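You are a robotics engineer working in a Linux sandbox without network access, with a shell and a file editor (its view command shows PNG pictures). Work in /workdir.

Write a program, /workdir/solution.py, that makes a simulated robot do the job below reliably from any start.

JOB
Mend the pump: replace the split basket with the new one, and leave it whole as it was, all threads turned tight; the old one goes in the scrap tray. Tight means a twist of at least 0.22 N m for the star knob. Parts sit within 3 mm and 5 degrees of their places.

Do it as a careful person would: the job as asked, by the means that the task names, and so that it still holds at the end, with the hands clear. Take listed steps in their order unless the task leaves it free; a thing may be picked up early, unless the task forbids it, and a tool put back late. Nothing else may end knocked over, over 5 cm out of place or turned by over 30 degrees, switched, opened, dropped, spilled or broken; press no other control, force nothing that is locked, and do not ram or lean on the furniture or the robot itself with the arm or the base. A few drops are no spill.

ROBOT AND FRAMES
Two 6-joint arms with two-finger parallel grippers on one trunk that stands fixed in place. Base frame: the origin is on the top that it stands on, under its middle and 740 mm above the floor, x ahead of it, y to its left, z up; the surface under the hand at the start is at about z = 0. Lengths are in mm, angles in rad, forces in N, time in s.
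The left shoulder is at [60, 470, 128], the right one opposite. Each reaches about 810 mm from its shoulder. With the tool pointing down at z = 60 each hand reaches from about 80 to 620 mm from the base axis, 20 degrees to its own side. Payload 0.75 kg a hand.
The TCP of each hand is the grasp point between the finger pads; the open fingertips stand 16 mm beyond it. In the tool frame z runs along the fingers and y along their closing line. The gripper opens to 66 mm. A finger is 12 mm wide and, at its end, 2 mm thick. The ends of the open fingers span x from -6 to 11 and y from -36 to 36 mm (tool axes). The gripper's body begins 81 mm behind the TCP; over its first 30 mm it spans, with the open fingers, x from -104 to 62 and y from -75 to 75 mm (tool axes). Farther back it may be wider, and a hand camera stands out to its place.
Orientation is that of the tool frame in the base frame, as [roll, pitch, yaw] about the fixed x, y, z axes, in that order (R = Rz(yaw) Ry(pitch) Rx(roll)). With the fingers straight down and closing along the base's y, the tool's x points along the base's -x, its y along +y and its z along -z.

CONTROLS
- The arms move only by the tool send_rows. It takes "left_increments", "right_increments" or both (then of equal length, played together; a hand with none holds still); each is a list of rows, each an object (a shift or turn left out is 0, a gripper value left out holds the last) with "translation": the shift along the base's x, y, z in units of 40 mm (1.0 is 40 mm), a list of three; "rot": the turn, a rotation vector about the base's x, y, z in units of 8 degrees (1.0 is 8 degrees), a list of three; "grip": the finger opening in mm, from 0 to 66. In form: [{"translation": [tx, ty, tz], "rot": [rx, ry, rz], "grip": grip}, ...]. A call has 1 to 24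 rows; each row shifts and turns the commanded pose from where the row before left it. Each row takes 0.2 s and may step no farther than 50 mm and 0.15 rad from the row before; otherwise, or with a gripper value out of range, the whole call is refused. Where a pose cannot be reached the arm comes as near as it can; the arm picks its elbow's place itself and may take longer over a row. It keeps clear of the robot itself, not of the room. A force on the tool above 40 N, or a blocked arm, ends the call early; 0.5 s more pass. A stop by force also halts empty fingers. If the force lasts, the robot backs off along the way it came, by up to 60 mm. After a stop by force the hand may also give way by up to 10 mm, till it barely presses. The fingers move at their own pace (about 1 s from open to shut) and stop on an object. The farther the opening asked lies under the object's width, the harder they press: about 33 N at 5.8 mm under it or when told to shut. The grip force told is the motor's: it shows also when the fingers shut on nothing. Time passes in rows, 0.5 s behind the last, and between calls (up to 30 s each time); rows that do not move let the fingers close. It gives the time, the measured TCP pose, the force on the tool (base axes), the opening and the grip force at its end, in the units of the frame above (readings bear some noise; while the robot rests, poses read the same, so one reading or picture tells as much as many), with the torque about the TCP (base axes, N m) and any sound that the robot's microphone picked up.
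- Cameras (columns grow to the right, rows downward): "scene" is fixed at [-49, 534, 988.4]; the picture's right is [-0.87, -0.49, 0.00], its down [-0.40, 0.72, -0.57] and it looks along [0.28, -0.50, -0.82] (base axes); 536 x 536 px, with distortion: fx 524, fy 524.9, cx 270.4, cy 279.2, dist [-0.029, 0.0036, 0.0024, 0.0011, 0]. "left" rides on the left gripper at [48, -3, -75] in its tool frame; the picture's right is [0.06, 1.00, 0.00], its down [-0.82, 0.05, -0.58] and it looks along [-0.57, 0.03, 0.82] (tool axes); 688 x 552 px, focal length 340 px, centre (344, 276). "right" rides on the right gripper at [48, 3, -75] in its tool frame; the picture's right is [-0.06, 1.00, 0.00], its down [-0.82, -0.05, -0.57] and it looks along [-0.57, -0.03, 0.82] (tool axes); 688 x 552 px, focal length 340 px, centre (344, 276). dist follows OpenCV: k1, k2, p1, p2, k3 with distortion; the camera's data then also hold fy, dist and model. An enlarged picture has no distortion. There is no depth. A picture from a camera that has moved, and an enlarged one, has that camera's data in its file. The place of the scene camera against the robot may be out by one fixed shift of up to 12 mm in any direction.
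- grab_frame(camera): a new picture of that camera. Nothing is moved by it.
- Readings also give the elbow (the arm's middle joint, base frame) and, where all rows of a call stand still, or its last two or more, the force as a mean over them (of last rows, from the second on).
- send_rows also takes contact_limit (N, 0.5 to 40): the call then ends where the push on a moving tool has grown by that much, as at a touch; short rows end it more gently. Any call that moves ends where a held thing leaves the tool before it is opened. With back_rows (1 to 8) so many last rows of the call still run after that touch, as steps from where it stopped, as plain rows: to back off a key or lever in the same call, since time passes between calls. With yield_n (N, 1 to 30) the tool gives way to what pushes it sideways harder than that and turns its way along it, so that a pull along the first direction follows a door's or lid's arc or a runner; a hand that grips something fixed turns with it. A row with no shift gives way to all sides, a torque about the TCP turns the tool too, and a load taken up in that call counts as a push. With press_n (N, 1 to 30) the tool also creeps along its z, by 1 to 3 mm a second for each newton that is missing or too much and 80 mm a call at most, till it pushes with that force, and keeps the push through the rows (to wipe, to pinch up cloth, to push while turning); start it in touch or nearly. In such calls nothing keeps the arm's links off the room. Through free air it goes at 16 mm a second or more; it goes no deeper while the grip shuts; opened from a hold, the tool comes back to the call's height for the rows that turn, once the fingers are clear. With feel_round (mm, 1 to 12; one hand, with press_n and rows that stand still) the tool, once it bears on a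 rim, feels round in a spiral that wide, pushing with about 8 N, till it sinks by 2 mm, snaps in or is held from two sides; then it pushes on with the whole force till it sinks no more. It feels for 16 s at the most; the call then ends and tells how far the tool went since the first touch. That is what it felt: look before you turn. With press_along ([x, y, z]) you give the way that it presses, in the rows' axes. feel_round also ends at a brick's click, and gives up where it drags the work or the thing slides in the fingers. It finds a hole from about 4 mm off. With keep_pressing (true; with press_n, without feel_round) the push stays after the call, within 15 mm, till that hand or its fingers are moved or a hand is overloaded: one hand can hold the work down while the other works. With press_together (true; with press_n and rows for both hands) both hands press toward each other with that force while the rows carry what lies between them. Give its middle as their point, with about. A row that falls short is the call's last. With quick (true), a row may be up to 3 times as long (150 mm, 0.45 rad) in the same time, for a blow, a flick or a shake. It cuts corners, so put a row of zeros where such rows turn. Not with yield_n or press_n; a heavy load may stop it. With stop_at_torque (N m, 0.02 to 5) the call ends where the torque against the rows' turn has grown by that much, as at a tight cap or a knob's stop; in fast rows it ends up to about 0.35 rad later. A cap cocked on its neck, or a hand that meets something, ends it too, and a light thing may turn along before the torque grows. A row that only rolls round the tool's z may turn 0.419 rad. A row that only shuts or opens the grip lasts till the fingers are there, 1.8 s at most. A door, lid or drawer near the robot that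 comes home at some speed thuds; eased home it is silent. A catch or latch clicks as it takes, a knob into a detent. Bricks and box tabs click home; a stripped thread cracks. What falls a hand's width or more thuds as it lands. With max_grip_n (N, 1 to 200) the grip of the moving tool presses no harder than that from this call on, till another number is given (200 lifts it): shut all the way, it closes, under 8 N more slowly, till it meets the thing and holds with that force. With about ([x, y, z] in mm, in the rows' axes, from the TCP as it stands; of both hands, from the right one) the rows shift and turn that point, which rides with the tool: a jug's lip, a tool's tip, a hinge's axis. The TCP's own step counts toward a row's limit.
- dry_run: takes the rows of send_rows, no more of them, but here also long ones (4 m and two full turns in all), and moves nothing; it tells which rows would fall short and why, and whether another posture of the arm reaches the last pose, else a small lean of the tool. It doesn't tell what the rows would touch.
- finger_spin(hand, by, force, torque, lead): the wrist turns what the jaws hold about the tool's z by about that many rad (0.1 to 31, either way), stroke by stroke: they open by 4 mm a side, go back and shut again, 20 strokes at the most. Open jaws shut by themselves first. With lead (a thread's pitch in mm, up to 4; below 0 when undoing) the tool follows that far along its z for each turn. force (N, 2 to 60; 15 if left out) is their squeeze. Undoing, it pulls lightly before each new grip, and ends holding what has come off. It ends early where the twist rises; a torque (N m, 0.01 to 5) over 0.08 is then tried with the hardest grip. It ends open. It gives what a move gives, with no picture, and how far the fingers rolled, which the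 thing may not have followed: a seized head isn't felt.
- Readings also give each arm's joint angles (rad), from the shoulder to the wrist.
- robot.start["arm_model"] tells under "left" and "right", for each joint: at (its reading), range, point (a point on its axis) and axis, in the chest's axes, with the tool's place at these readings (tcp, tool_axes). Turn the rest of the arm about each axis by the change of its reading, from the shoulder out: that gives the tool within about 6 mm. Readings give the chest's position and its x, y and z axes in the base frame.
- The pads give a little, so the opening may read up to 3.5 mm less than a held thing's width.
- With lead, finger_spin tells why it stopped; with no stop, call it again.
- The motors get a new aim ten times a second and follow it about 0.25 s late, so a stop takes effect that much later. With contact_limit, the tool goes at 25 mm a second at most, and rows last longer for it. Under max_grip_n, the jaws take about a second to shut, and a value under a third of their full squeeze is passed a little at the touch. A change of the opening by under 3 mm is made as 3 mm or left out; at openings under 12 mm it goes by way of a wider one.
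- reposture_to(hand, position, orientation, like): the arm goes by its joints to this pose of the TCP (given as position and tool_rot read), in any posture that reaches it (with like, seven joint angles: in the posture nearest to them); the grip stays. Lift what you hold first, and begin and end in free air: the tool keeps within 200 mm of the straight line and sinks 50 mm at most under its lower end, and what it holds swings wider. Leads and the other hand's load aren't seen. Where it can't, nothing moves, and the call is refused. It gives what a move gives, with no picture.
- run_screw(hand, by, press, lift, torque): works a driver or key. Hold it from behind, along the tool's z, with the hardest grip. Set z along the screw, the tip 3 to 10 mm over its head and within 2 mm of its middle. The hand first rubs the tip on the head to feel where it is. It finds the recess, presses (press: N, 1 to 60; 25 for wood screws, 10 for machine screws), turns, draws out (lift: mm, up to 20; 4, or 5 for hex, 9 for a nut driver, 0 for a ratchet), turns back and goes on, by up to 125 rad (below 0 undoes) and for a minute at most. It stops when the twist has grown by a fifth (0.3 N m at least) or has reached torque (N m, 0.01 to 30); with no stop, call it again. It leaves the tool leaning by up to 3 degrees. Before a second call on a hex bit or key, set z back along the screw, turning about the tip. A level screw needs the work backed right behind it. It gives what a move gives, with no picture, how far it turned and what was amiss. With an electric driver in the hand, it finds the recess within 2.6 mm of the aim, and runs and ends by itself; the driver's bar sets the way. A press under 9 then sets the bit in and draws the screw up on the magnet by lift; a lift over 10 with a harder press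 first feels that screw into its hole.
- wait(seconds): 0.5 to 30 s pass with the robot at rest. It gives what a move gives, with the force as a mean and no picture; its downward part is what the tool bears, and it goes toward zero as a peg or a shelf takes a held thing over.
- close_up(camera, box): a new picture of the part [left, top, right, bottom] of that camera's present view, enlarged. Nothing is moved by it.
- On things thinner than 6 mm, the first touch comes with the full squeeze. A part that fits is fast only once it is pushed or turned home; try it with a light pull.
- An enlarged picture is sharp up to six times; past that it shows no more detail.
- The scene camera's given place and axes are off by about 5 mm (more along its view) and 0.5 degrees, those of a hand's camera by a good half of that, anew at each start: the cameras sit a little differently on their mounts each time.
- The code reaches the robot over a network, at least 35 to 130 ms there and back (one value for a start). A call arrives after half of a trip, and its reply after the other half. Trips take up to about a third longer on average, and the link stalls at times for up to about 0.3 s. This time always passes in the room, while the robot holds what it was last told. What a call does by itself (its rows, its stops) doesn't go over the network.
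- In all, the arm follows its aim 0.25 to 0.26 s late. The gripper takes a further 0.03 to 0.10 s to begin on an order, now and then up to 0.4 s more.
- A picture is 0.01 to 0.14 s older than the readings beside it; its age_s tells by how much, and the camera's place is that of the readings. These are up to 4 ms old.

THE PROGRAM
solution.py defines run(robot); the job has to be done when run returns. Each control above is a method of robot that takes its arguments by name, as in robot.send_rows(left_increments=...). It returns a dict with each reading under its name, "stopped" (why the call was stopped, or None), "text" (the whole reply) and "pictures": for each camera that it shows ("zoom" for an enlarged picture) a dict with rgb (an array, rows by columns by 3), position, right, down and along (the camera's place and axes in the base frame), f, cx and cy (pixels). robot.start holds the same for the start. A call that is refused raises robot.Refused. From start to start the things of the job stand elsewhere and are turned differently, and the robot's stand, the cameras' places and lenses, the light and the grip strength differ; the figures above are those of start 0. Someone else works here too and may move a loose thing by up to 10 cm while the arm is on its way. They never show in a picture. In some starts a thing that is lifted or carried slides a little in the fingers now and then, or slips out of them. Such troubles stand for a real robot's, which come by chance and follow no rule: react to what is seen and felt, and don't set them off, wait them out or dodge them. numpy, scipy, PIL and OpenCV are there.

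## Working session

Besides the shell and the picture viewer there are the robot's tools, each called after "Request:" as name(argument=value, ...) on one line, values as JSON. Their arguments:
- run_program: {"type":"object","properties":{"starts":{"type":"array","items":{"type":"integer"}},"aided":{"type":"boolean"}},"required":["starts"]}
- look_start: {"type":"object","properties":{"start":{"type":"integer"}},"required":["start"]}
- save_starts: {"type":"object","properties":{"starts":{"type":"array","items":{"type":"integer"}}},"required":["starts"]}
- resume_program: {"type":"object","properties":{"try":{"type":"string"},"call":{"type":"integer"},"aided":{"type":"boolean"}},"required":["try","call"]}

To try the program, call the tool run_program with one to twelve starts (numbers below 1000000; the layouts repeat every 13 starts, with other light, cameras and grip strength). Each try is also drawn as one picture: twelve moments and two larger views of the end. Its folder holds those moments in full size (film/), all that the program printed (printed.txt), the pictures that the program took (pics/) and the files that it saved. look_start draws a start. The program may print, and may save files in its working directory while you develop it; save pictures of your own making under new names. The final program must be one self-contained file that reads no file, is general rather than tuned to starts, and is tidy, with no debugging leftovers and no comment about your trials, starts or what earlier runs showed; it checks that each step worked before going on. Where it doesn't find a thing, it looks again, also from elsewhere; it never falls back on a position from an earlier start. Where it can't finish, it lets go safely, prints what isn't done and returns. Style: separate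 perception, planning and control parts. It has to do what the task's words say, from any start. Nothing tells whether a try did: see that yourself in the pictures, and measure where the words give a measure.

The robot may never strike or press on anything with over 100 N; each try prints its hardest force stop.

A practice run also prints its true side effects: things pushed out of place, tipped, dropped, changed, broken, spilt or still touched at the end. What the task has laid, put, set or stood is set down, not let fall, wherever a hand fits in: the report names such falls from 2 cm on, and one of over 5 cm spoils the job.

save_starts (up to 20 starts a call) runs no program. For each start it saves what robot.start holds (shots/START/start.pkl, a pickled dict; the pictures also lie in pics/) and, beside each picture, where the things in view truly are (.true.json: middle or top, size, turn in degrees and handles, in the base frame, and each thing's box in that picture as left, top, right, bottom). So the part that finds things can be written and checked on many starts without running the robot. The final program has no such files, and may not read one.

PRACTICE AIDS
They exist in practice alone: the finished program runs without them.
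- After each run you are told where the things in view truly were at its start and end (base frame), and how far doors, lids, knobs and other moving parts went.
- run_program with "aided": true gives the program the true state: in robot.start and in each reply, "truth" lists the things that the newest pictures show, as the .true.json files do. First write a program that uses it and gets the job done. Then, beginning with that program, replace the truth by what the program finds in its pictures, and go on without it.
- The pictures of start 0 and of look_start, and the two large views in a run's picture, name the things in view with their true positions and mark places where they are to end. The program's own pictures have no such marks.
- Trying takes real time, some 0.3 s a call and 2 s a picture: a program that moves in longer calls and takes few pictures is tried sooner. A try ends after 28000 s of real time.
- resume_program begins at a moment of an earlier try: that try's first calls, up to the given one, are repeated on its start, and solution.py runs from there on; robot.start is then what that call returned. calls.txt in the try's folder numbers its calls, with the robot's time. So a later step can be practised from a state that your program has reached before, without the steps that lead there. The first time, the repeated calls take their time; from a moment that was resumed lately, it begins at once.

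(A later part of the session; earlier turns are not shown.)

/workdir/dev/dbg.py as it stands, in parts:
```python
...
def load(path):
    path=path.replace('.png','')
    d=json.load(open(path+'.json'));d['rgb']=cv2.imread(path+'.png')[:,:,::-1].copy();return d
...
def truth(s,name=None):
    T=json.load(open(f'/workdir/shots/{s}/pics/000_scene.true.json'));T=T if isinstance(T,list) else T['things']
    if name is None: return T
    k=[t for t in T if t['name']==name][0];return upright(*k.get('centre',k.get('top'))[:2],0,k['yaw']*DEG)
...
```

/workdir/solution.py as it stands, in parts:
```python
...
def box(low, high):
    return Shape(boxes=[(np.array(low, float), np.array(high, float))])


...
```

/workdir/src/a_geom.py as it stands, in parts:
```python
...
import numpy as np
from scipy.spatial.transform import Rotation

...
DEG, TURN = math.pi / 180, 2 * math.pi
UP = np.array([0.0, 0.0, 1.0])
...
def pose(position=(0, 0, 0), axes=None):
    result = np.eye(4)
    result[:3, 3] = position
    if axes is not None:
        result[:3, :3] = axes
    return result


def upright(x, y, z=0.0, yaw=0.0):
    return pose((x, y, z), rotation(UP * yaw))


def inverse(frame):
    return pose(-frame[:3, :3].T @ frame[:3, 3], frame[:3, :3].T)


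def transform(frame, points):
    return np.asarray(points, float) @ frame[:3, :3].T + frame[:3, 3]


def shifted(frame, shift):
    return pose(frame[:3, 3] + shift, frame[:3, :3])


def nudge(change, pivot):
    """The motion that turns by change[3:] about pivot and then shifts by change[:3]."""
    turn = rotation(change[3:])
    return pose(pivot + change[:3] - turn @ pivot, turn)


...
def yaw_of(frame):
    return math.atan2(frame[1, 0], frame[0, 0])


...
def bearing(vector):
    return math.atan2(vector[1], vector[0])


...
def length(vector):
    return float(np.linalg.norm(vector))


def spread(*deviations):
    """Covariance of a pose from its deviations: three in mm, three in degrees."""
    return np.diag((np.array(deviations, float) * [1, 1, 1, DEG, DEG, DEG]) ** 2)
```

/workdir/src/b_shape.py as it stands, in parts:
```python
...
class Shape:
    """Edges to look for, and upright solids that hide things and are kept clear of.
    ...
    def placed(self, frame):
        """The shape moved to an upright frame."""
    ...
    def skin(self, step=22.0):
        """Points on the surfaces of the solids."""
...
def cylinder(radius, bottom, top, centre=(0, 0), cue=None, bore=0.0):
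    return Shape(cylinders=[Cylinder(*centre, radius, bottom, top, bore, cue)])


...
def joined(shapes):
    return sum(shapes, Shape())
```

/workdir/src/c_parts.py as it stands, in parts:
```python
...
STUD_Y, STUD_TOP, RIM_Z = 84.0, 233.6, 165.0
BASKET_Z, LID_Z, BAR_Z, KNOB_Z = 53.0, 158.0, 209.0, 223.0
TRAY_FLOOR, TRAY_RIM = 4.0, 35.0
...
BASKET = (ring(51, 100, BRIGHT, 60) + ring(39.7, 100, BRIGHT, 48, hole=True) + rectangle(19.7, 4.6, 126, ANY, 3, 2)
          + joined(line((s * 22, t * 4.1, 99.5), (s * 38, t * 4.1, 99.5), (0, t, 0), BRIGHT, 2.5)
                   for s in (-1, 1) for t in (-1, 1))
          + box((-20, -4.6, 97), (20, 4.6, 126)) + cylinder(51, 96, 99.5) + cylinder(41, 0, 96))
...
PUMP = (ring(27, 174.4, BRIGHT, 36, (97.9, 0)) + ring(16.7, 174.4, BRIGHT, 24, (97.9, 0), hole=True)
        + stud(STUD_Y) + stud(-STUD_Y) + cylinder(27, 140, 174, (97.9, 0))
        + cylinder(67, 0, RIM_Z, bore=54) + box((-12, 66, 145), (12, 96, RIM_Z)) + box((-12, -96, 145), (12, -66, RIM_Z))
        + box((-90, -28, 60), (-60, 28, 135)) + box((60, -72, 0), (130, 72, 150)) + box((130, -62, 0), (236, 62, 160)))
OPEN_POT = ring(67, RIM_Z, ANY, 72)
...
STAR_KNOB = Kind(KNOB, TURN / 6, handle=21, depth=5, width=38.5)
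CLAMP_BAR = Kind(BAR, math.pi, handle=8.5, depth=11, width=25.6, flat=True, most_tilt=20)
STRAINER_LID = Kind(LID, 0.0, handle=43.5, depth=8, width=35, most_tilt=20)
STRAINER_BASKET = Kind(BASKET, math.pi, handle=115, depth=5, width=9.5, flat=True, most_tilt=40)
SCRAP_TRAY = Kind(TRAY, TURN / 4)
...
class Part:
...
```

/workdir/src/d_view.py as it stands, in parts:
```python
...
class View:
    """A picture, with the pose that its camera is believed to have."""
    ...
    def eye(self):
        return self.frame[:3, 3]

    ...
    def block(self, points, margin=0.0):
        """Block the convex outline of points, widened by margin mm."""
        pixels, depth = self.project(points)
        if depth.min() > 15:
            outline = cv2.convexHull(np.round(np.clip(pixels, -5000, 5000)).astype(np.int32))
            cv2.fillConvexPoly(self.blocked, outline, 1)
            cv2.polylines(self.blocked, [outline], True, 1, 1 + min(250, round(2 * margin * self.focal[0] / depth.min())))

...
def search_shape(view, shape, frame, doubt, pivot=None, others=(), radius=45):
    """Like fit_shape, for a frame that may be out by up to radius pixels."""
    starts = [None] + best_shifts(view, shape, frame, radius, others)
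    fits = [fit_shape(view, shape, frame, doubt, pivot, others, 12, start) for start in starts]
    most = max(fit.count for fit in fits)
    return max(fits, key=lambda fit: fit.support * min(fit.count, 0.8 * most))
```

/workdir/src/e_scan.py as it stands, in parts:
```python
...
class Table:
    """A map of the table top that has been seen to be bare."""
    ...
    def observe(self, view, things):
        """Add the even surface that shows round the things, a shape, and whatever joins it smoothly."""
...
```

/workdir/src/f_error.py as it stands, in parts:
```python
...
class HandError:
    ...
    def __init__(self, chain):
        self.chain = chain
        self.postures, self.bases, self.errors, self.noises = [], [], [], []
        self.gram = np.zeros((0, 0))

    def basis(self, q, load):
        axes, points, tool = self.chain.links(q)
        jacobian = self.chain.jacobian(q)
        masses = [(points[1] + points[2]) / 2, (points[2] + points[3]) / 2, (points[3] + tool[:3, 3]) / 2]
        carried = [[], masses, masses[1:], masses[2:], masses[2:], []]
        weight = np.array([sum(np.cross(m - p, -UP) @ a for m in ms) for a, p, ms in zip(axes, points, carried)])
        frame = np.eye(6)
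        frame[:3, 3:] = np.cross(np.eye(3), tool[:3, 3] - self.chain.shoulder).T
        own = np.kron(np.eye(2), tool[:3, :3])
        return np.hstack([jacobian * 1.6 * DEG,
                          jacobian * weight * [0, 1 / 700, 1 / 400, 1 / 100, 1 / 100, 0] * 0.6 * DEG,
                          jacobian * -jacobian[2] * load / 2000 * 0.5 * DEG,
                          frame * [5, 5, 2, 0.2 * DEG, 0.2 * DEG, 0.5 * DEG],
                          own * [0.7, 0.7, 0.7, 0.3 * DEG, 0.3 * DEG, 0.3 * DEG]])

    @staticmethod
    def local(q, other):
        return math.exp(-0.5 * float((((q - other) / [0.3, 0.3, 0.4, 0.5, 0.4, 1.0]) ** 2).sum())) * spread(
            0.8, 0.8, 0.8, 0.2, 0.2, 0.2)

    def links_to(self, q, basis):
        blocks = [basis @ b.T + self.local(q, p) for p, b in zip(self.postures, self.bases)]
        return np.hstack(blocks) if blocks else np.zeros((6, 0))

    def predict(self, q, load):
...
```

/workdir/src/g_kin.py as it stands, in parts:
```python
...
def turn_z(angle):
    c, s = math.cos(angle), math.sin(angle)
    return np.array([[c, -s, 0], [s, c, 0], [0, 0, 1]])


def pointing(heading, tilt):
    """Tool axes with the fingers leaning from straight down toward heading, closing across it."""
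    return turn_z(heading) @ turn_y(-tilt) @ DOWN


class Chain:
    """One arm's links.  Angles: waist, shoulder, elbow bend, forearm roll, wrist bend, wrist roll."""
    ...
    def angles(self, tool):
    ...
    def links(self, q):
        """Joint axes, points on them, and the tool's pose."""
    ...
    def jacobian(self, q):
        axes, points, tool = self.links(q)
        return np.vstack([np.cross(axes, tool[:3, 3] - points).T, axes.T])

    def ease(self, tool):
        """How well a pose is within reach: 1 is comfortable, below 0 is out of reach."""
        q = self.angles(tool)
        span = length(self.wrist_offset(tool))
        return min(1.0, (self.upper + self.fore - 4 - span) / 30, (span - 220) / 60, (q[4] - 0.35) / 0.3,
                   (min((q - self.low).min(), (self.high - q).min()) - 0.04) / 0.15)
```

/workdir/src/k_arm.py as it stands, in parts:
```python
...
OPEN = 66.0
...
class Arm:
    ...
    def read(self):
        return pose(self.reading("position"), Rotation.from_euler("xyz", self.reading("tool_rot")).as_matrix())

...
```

View /tmp/a.png

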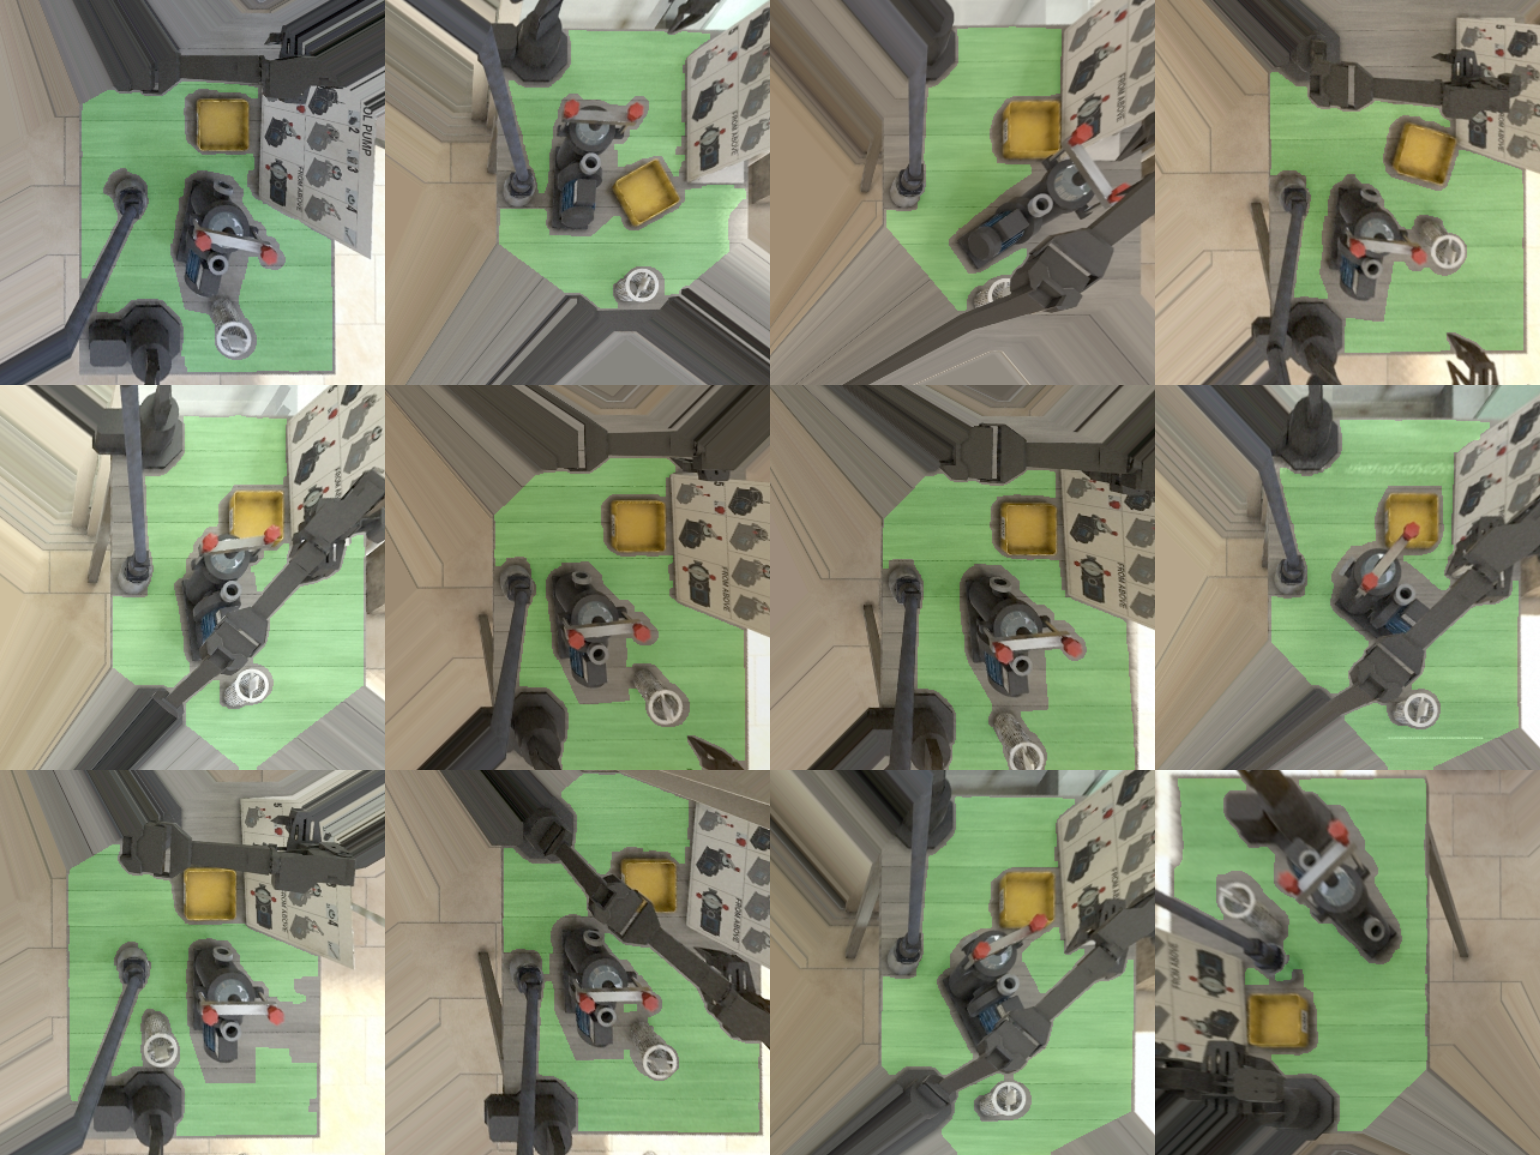

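```bash
cd /workdir; sed -i 's/^TRAY = rectangle.*/TRAY = (rectangle(80, 80, TRAY_RIM, YELLOW, 7, 10) + rectangle(74.5, 74.5, 1, YELLOW, 7, 10)\n        + box((-74.5, -74.5, 0), (74.5, 74.5, 25)) + box((-79, -79, 25), (79, 79, TRAY_RIM)))/' src/c_parts.py
python - <<'EOF'
p='/workdir/src/f_error.py';s=open(p).read()
old=s[s.index("    @staticmethod\n    def local"):]
new='''    def local(self, q, postures):
        distance = (((q - np.reshape(postures, (-1, 6))) / [0.3, 0.3, 0.4, 0.5, 0.4, 1.0]) ** 2).sum(1)
        return np.kron(np.exp(-0.5 * distance), spread(0.8, 0.8, 0.8, 0.2, 0.2, 0.2))

    def covariances(self, q, load):
        """Of the error at q with itself and with the errors that have been seen."""
        basis = self.basis(q, load)
        return basis @ basis.T + self.local(q, q), basis @ self.bases.T + self.local(q, self.postures)

    def at(self, q, load):
        """The error at q, as a nudge about the TCP."""
        return self.covariances(q, load)[1] @ self.weights

    def doubt(self, q, load):
        own, shared = self.covariances(q, load)
        return own - shared @ np.linalg.solve(self.gram, shared.T)

    def learn(self, q, load, error, noise):
        own, shared = self.covariances(q, load)
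        self.gram = np.block([[self.gram, shared.T], [shared, own + noise]])
        self.postures.append(q)
        self.bases = np.vstack([self.bases, self.basis(q, load)])
        self.errors = np.r_[self.errors, error]
        self.weights = np.linalg.solve(self.gram, self.errors)
'''
s=s.replace(old,new)
s=s.replace('''        self.postures, self.bases, self.errors, self.noises = [], [], [], []
        self.gram = np.zeros((0, 0))
''','''        self.postures, self.bases = [], np.zeros((0, 30))
        self.errors, self.weights, self.gram = np.zeros(0), np.zeros(0), np.zeros((0, 0))
''')
old=s[s.index("        axes, points, tool = self.chain.links(q)"):s.index("        frame = np.eye(6)")]
s=s.replace(old,"        tool, jacobian, weight = self.chain.tool(q), self.chain.jacobian(q), self.chain.burden(q)\n")
open(p,'w').write(s)
p='/workdir/src/g_kin.py';s=open(p).read()
s=s.replace('''    def ease(self, tool):''','''    def burden(self, q):
        """A measure of the torque that the arm's own weight puts on each joint."""
        axes, points, tool = self.links(q)
        masses = (points[1:4] + [points[2], points[3], tool[:3, 3]]) / 2
        levers = [(masses[first:] - point).sum(0) for first, point in zip((3, 0, 1, 2, 2, 3), points)]
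        return (np.cross(levers, -UP) * axes).sum(1)

    def ease(self, tool):''')
s=s.replace("(min((q - self.low).min(), (self.high - q).min()) - 0.04) / 0.15)","(min((q - self.low).min(), (self.high - q).min()) - 0.08) / 0.15)")
open(p,'w').write(s)
EOF
cat > src/f_world.py <<'EOF'


# =============================================================================
# Perception: what is where
# =============================================================================

ROBOT = (cylinder(55, 0, 80) + joined(cylinder(32, z, z + 80, (-0.3 * (z - 20), 0)) for z in range(80, 720, 80))
         + joined(cylinder(102, 0, 20, (60, y)) + cylinder(68, 0, 170, (60, y)) + box((-140, y - 45, 0), (0, y + 45, 75))
                  for y in (-470, 470)))


class World:
    """The pump, the loose parts and the table, in the base frame."""

    def __init__(self):
        self.pump = None
        self.table = Table()
        self.knobs = [Part("star knob", STAR_KNOB, upright(0, y, KNOB_Z)) for y in (STUD_Y, -STUD_Y)]
        self.bar = Part("clamp bar", CLAMP_BAR, upright(0, 0, BAR_Z, TURN / 4))
        self.lid = Part("strainer lid", STRAINER_LID, upright(0, 0, LID_Z))
        self.old = Part("split basket", STRAINER_BASKET, upright(0, 0, BASKET_Z))
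        self.new = Part("new basket", STRAINER_BASKET, self.old.seat)
        self.tray = Part("scrap tray", SCRAP_TRAY)
        self.parts = self.knobs + [self.bar, self.lid, self.old, self.new, self.tray]
        for part in self.knobs + [self.bar, self.lid, self.old]:
            part.mount = part.seat

    def frame_of(self, part):
        return part.frame if part.mount is None else self.pump @ part.mount

    def pump_shape(self, but=None):
        """The pump with the parts that show on it, in its own frame."""
        shut = self.lid.mount is not None
        shown = [part for part in self.parts if part.mount is not None and part is not but
                 and not (shut and part.kind is STRAINER_BASKET)]
        return joined([PUMP] + [OPEN_POT] * (not shut) + [part.kind.shape.placed(part.mount) for part in shown])

    def loose(self, but=()):
        """The things that stand on the table."""
        return joined(part.kind.shape.placed(part.frame) for part in self.parts if part.frame is not None and part not in but)

    def things(self, *but):
        """Everything that stands about, but for the given parts."""
        pump = [] if self.pump is None else [self.pump_shape(but[0] if but else None).placed(self.pump)]
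        return joined(pump + [self.loose(but)])
EOF
cat > src/h_plan.py <<'EOF'


# =============================================================================
# Planning: holds, places and routes.  A hold is a part's pose in the tool's frame.
# =============================================================================

APPROACH = 35.0     # the straight way into a grasp, along the fingers
MARGIN = 25.0       # what a route keeps clear of things by
LEAST_EASE = 0.3
ANYWHERE, SEAT, TRAY_PLACE = "table", "seat", "tray"


def hand_points(opening):
    """Points on the fingers, the gripper's body and the wrist, in the tool's frame."""
    shape = box((-30, -75, -125), (30, 75, -81)) + box((-104, -35, -135), (70, 35, -81)) + cylinder(42, -230, -125)
    shape += box((35, -25, -81), (70, 25, -62))
    for low_x, high_x, thick, low_z, high_z in ((-6, 11, 4, 4, 16), (-15, 16, 17, -20, 4), (-29, 21, 36, -81, -20)):
        shape += box((low_x, opening / 2, low_z), (high_x, opening / 2 + thick, high_z))
        shape += box((low_x, -opening / 2 - thick, low_z), (high_x, -opening / 2, high_z))
    return shape.skin(26)


def opening_for(kind):
    return kind.width + 17


def pad_of(kind):
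    """The point of the tool that takes a part's handle; a knob's is on the wrist's axis."""
    return np.array([0.0 if kind is STAR_KNOB else 2.5, 0.0, kind.depth])


def hold_for(kind, heading, tilt):
    axes = pointing(heading, tilt)
    return inverse(pose(UP * kind.handle - axes @ pad_of(kind), axes))


def backed(tool, distance=APPROACH):
    return shifted(tool, -distance * tool[:3, 2])


def tilt_of(hold):
    return math.acos(min(1.0, -hold[2, 2]))


def lift_for(part, on_pump):
    """How far a part goes straight up from its place before it is free."""
    if not on_pump:
        return 60.0 if part.kind is STRAINER_BASKET else 40.0
    return (RIM_Z + 28 if part.kind is STRAINER_BASKET else STUD_TOP + 13) - part.seat[2, 3]


@dataclass
class Carry:
    """A way to take a part: with which arm, how held, and whether it first goes to a spot on the table."""
    cost: float
    side: str
    hold: np.ndarray
    relay: np.ndarray = None


class Planner:
    def __init__(self, world, chains):
        self.world, self.chains = world, chains
        self.hands = {kind: hand_points(opening_for(kind)) for kind in (STAR_KNOB, CLAMP_BAR, STRAINER_LID, STRAINER_BASKET)}

    # --- single poses ---

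    def rest_pose(self, side, swing=0.0, radius=240.0):
        """Up and out of the way, swung by so much toward the middle."""
        shoulder = self.chains[side].shoulder
        heading = -math.copysign(swing, shoulder[1])
        return pose(shoulder * (1, 1, 0) + turn_z(heading) @ (radius, 0, 345), pointing(heading, 5 * DEG))

    def look_pose(self, side, point, distance, turn=0.0):
        """A pose from which the hand's camera sees point clear of the fingers, or None."""
        chain = self.chains[side]
        heading = bearing(point - chain.shoulder)
        sight = np.array([48, 0, -75]) + distance * np.array([-math.sin(15 * DEG), 0, math.cos(15 * DEG)])
        obstacles, hand = self.world.things() + ROBOT, hand_points(OPEN)
        for tilt in range(0, 56, 5):
            axes = pointing(heading, tilt * DEG) @ turn_z(turn)
            tool = pose(point - axes @ sight, axes)
            if chain.ease(tool) > 0.6 and obstacles.gap(transform(tool, hand)).min() > MARGIN:
                return tool
        return None

    def raised(self, side, tool, rise):
        """The tool pose so much higher, leaning outward as far as its reach demands, or None."""
        chain = self.chains[side]
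        axis = np.cross(tool[:3, 3] - chain.shoulder, UP)
        for lean in range(0, 31, 5):
            higher = nudge(np.r_[UP * rise, axis / length(axis) * lean * DEG], tool[:3, 3]) @ tool
            if chain.ease(higher) > LEAST_EASE:
                return higher
        return None

    # --- holds and places ---

    def strain(self, side, part, frame, hold, on_pump, obstacles):
        """How awkward it is to have a part so held at frame; None where it can't be done."""
        chain, tool = self.chains[side], frame @ inverse(hold)
        ease = min(chain.ease(t) for t in (tool, shifted(tool, UP * lift_for(part, on_pump)), backed(tool)))
        if ease < LEAST_EASE:
            return None
        points = transform(tool, self.hands[part.kind])
        gap = min(obstacles.gap(points).min(), points[points[:, 2] > 0, 2].min() + MARGIN)
        if gap < 10:
            return None
        q = chain.angles(tool)
        return 14 * (1 - ease) + 3 * abs(q[5]) + 6 * abs(q[3]) + max(0.0, MARGIN - gap)

    def obstacles_for(self, part, on_pump):
        """What the hand has to keep clear of at a part; the holds themselves allow for the pump under it."""
        return ROBOT + (self.world.loose([part]) if on_pump else self.world.things(part))

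    def holds(self, side, part, frame, on_pump):
        """The holds in which an arm can take a part at frame, as (cost, hold), best first."""
        kind, obstacles = part.kind, self.obstacles_for(part, on_pump)
        outward = bearing(frame[:3, 3] - self.chains[side].shoulder) - yaw_of(frame)
        turns = (0,) if kind is STAR_KNOB and on_pump else (0, -30, 30, -60, 60, -90, 90)
        found = []
        for heading in (0.0, math.pi) if kind.flat else [outward + turn * DEG for turn in turns]:
            for tilt in range(0, kind.most_tilt + 1, 5 if kind is STRAINER_BASKET else 2):
                hold = hold_for(kind, heading, tilt * DEG)
                strain = self.strain(side, part, frame, hold, on_pump, obstacles)
                if strain is not None:
                    found.append((strain + tilt * (2 if kind is STAR_KNOB else 0.7), hold))
        return sorted(found, key=lambda option: option[0])

    def facing(self, side, position, hold, turns):
        """Frames at position in which the hand points outward, but for the turns (degrees)."""
        outward = bearing(position - self.chains[side].shoulder) - bearing(-hold[0, :3])
        return [upright(*position, outward + turn * DEG) for turn in turns]

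    def spots(self, side, part):
        """Bare places on the table for a part, as (cost, position), best first."""
        world, radius = self.world, np.abs(part.kind.shape.edges[:, :2]).max()
        reach = 0.5 * radius if part.kind is CLAMP_BAR else radius
        places = world.table.grid[::5, ::5].reshape(-1, 3)
        room = np.minimum(world.table.room(places), (world.things(part) + ROBOT).gap(places + UP * 10) - 15) - reach
        out = np.linalg.norm((places - self.chains[side].shoulder)[:, :2], axis=1)
        cost = (np.abs(out - 360) / 12 + np.maximum(0, 70 - room) / 2.5 + np.linalg.norm(places - world.pump[:3, 3], axis=1) / 60
                + np.maximum(0, 120 - places[:, 0]) / 15)
        order = [i for i in np.argsort(cost) if room[i] > 14 and 190 < out[i] < 640]
        return [(cost[i], places[i]) for i in order]

    def has_room(self, part, frame):
        points = transform(frame, part.kind.shape.skin()) * (1, 1, 0)
        return self.world.table.room(points).min() > 12 and self.world.things(part).gap(points + UP * 10).min() > 28

    def places(self, side, part, hold, goal):
        """Where a held part can go, as (cost, frame), best first."""
        world, kind = self.world, part.kind
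        obstacles = self.obstacles_for(part, goal == SEAT)
        if goal == SEAT:
            seat = world.pump @ part.seat
            if kind is STAR_KNOB:
                groups = [[(0.0, frame) for frame in self.facing(side, seat[:3, 3], hold, (0,))]]
            else:
                turns = (0, 180) if kind.flat else range(0, 360, 30)
                groups = [[(0.0 if turn == 0 else 4.0 if kind.flat else 25.0, seat @ upright(0, 0, 0, turn * DEG)) for turn in turns]]
        elif goal == TRAY_PLACE:
            groups = [[(abs(x) + abs(y), frame) for x in (0, -12, 12) for y in (0, -12, 12) for frame in
                       self.facing(side, transform(world.tray.frame, (x, y, TRAY_FLOOR)), hold, range(-90, 91, 30))]]
        else:
            if world.old.mount is not None:
                obstacles += BASKET.placed(world.tray.frame)
            groups = ([(cost, frame) for frame in self.facing(side, spot, hold, range(-90, 91, 30)) if self.has_room(part, frame)]
                      for cost, spot in self.spots(side, part)[:150])
        found = []
        for group in groups:
            strains = [(cost, frame, self.strain(side, part, frame, hold, goal == SEAT, obstacles)) for cost, frame in group]
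            found += [(cost + strain, frame) for cost, frame, strain in strains if strain is not None]
            if len(found) > 25:
                break
        return sorted(found, key=lambda option: option[0])

    def direct(self, part, frame, on_pump, goal, sides):
        """The best way to bring a part from frame to goal in one hold, or None."""
        best = None
        for side in sides:
            for cost, hold in self.holds(side, part, frame, on_pump)[:2 if goal == ANYWHERE else None]:
                if best is not None and cost >= best.cost:
                    break
                places = self.places(side, part, hold, goal)
                if places:
                    total = cost + places[0][0] * (0.3 if goal == ANYWHERE else 1.0)
                    if best is None or total < best.cost:
                        best = Carry(total, side, hold)
        return best

    def carry(self, part, goal):
        """The best way to bring a part to goal, by way of a spot on the table where need be, or None."""
        frame, on_pump = self.world.frame_of(part), part.mount is not None
        best = self.direct(part, frame, on_pump, goal, self.chains)
        if goal == ANYWHERE or (best is not None and best.cost < 55):
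            return best
        for second in self.chains:
            onward = self.direct(part, self.world.pump @ part.seat if goal == SEAT else self.world.tray.frame, goal == SEAT, goal, [second])
            if onward is None:
                continue
            for first in self.chains:
                relay = self.relay(part, frame, on_pump, first, second, goal)
                if relay is not None and (best is None or relay.cost < best.cost):
                    best = relay
        return best

    def relay(self, part, frame, on_pump, first, second, goal):
        """A spot to which one arm can bring a part and from which the second can take it to goal, or None."""
        holds, obstacles = self.holds(first, part, frame, on_pump)[:8], self.obstacles_for(part, False)
        shoulders = [self.chains[side].shoulder for side in (first, second)]
        spots = sorted(self.spots(first, part), key=lambda s: s[0] / 4 + max(length(s[1] - p) for p in shoulders) / 10)
        for _, spot in spots[:40 if holds else 0]:
            for place in [upright(*spot, turn * DEG) for turn in range(0, 360, 30)]:
                strains = [(cost, hold, self.strain(first, part, place, hold, False, obstacles)) for cost, hold in holds]
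                ways = [(cost + strain, hold) for cost, hold, strain in strains if strain is not None]
                onward = self.direct(part, place, False, goal, [second]) if ways and self.has_room(part, place) else None
                if onward is not None:
                    cost, hold = min(ways, key=lambda way: way[0])
                    return Carry(30 + max(cost, onward.cost), first, hold, place)
        return None

    # --- routes ---

    def route(self, side, start, goal, points, obstacles):
        """Tool poses between which the arm can go by its joints from start to goal, or None.

        points are those of the hand and its load, in the tool's frame.
        """
        chain = self.chains[side]

        def gap(q):
            _, joints, tool = chain.links(q)
            cloud = transform(tool, points)
            forearm = np.linspace(joints[2], joints[3], 7)
            return min(obstacles.gap(cloud).min(), obstacles.gap(forearm).min() - 40, cloud[:, 2].min() + 8), tool[:3, 3]

        nodes = [start, goal]
        for end in (start, goal):
            nodes += [self.raised(side, end, rise) for rise in (40, 90, 150, 220, 300) if end[2, 3] + rise < 520]
            for rise in (0, 70):
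                nodes += [self.raised(side, shifted(end, turn_z(turn * DEG) @ (100, 0, 0)), rise) for turn in range(0, 360, 45)]
        nodes = [node for node in nodes if node is not None]
        postures = np.array([chain.angles(node) for node in nodes])
        ends = [gap(q) for q in postures[:2]]

        def is_clear(q):
            room, place = gap(q)
            return room >= min([MARGIN] + [at_end - 1.5 + 0.3 * length(place - end) for at_end, end in ends])

        costs = np.linalg.norm((postures[:, None] - postures) * [400, 450, 350, 100, 150, 30], axis=-1) + 60
        costs[:, [i for i, q in enumerate(postures) if not is_clear(q)]] = np.inf
        checked = set()
        while True:
            before = dijkstra(costs, indices=0, return_predecessors=True)[1]
            if before[1] < 0:
                return None
            order = [1]
            while order[0] != 0:
                order.insert(0, before[order[0]])
            for a, b in [leg for leg in zip(order, order[1:]) if leg not in checked]:
                if not all(map(is_clear, np.linspace(postures[a], postures[b], 3 + int(costs[a, b] / 22))[1:-1])):
                    costs[a, b] = np.inf
                    break
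                checked.add((a, b))
            else:
                return [nodes[i] for i in order[1:]]
EOF
sed -i 's/^from scipy.spatial.transform import Rotation/from scipy.sparse.csgraph import dijkstra\nfrom scipy.spatial.transform import Rotation/' src/a_geom.py
cat > dev/plansim.py <<'EOF'
exec(open('/workdir/dev/env.py').read())
import time,sys
def setup(s):
    st=pickle.load(open(f'/workdir/shots/{s}/start.pkl','rb'));W=World();W.pump=truth(s,'strainer lid');W.new.frame=truth(s,'new basket');W.tray.frame=truth(s,'scrap tray')
    v=View(st['pictures']['scene']);f=search_shape(v,W.pump_shape(),W.pump,spread(15,15,.1,.01,.01,.01),radius=21);v.frame=W.pump@inverse(f.frame)@v.frame
    W.table.observe(v,W.things());return W,Planner(W,{k:Chain(st,k) for k in('left','right')})
def sim(s,pre=None):
    W,P=setup(s);out=[];t0=time.time()
    if pre: pre(W)
    L=[t for t in truth(s) if t['name']=='leaflet'];leaf=Shape()
    for t in L: leaf=joined(box((-210,-96+z*.72,z),(210,97,z+20)) for z in range(0,260,20)).placed(upright(*t['centre'][:2],0,t['yaw']*DEG))
    worst=1e3
    for part,goal in [(k,ANYWHERE) for k in W.knobs+[W.bar,W.lid]]+[(W.old,TRAY_PLACE)]+[(k,SEAT) for k in [W.new,W.lid,W.bar]+W.knobs]:
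        for leg in range(3):
            c=P.carry(part,goal)
            if c is None: out.append(part.name+' NONE');return out
            src=W.frame_of(part);on=part.mount is not None
            dst=c.relay if c.relay is not None else P.places(c.side,part,c.hold,goal)[0][1];to=goal==SEAT and c.relay is None
            part.mount=part.frame=None
            a,b=shifted(src@inverse(c.hold),UP*lift_for(part,on)),shifted(dst@inverse(c.hold),UP*lift_for(part,to))
            pts=np.vstack([P.hands[part.kind],transform(c.hold,part.kind.shape.skin())])
            r=P.route(c.side,a,b,pts,W.things()+ROBOT);ch=P.chains[c.side]
            if r:
                Q=[ch.angles(x) for x in [src@inverse(c.hold),a]+r+[dst@inverse(c.hold)]]
                worst=min([worst]+[leaf.gap(transform(ch.tool(q),pts)).min() for u,w in zip(Q,Q[1:]) for q in np.linspace(u,w,8)])
            if to: part.mount=inverse(W.pump)@dst
            else: part.frame=dst
            out.append(f"{part.name.split()[-1][:3]}:{c.side[0]}{tilt_of(c.hold)/DEG:.0f}c{c.cost:.0f}"+(f"@{dst[0,3]:.0f},{dst[1,3]:.0f}" if not to and goal!=TRAY_PLACE else '')+('R' if c.relay is not None else '')+f"/{len(r) if r else 'X'}")
            if c.relay is None:break
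    return out+[f'leaf{worst:.0f}',f'{time.time()-t0:.0f}s']
if __name__=='__main__':
    for s in map(int,sys.argv[1:]): print(s,' '.join(sim(s)),flush=True)
EOF
python dev/plansim.py 0 1 2 3 4 5 6 & python dev/plansim.py 7 8 9 10 11 12; wait
```

```text
0 kno:r12c36@480,-400/2 kno:l0c11@120,120/2 bar:l20c32@-20,200/3 lid:r18c24@560,-500/2 bas:l25c25/2 bas:r20c25/2 lid:r18c13/2 bar:l14c32/2 kno:r12c32/2 kno:l0c11/2 leaf62 9s
7 kno:l10c31@120,140/2 kno:r0c4@40,-160/3 bar:r0c8@580,-300/3 lid:r0c12@120,-240/3 bas:l35c43/2 bas:r0c14/3 lid:r0c5/3 bar:r0c1/3 kno:l10c29/2 kno:r0c0/3 leaf1000 10s
1 kno:l0c2@420,420/2 kno:l0c5@300,400/2 clamp bar NONE
2 kno:r4c21@160,-20/3 kno:r14c44@80,-120/3 bar:r18c38@180,140/2 strainer lid NONE
3 kno:r2c15@420,-400/2 kno:r0c6@540,-380/2 bar:r0c19@100,100/3 lid:l20c28@220,140/3 bas:l30c25/2 bas:r10c15/2 lid:l20c24/3 bar:r2c13/3 kno:r2c13/2 kno:r0c0/3 leaf74 9s
8 kno:l18c50@100,100/3 kno:l2c19@0,180/2 bar:r18c36@460,-480/2 lid:l18c27@-120,140/3 bas:l25c21/2 bas:r20c32/3 lid:l16c15/3 bar:r18c34/2 kno:l18c51/3 kno:l2c13/2 leaf81 15s
4 kno:r8c26@60,-160/3 kno:r0c4@440,-500/2 bar:r0c10@580,-300/2 lid:r6c17@540,-180/2 bas:l30c25/2 bas:r10c15/2 lid:r6c4/2 bar:r0c3/2 kno:r8c23/2 kno:r0c0/2 leaf84 8s
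9 kno:l0c2@420,500/2 kno:l0c4@20,160/3 bar:l0c13@300,540/2 lid:l0c14@80,260/2 bas:l0c1/2 bas:r35c42/3 lid:l0c8/2 bar:l0c7/2 kno:l0c0/2 kno:l0c0/3 leaf1000 7s
5 kno:r6c25@400,-540/2 kno:r0c7@560,-260/2 bar:r0c16@280,-560/2 lid:r8c20@400,0/3 bas:l20c18/2 bas:r10c17/2 lid:r10c7/3 bar:r0c10/2 kno:r6c21/2 kno:r0c0/3 leaf1000 10s
10 kno:r2c17@20,-160/3 kno:r0c5@520,-400/2 bar:r0c12@500,-540/2 lid:r0c13@580,-280/2 bas:l35c36/2 bas:r0c7/3 lid:r2c2/2 bar:r0c4/2 kno:r4c13/3 kno:r0c0/2 leaf93 11s
11 kno:l0c9@380,300/2 kno:l0c3@360,420/2 bar:l0c11@200,-60/3 lid:l2c11@380,560/2 bas:l35c40/2 bas:l0c13/4 lid:l2c1/2 bar:l0c4/3 kno:l0c6/2 kno:l0c0/2 leaf1000 8s
6 kno:r14c42@560,-500/2 kno:r0c8@120,-220/3 bar:r0c23@600,-380/2 lid:r14c21@120,120/2 bas:l30c26/2 bas:r15c25/2 lid:r14c10/2 bar:r0c13/2 kno:r14c36/2 kno:r0c7/3 leaf1000 10s
12 kno:l0c11@-40,200/3 kno:l0c13@520,160/2 clamp bar NONE
```

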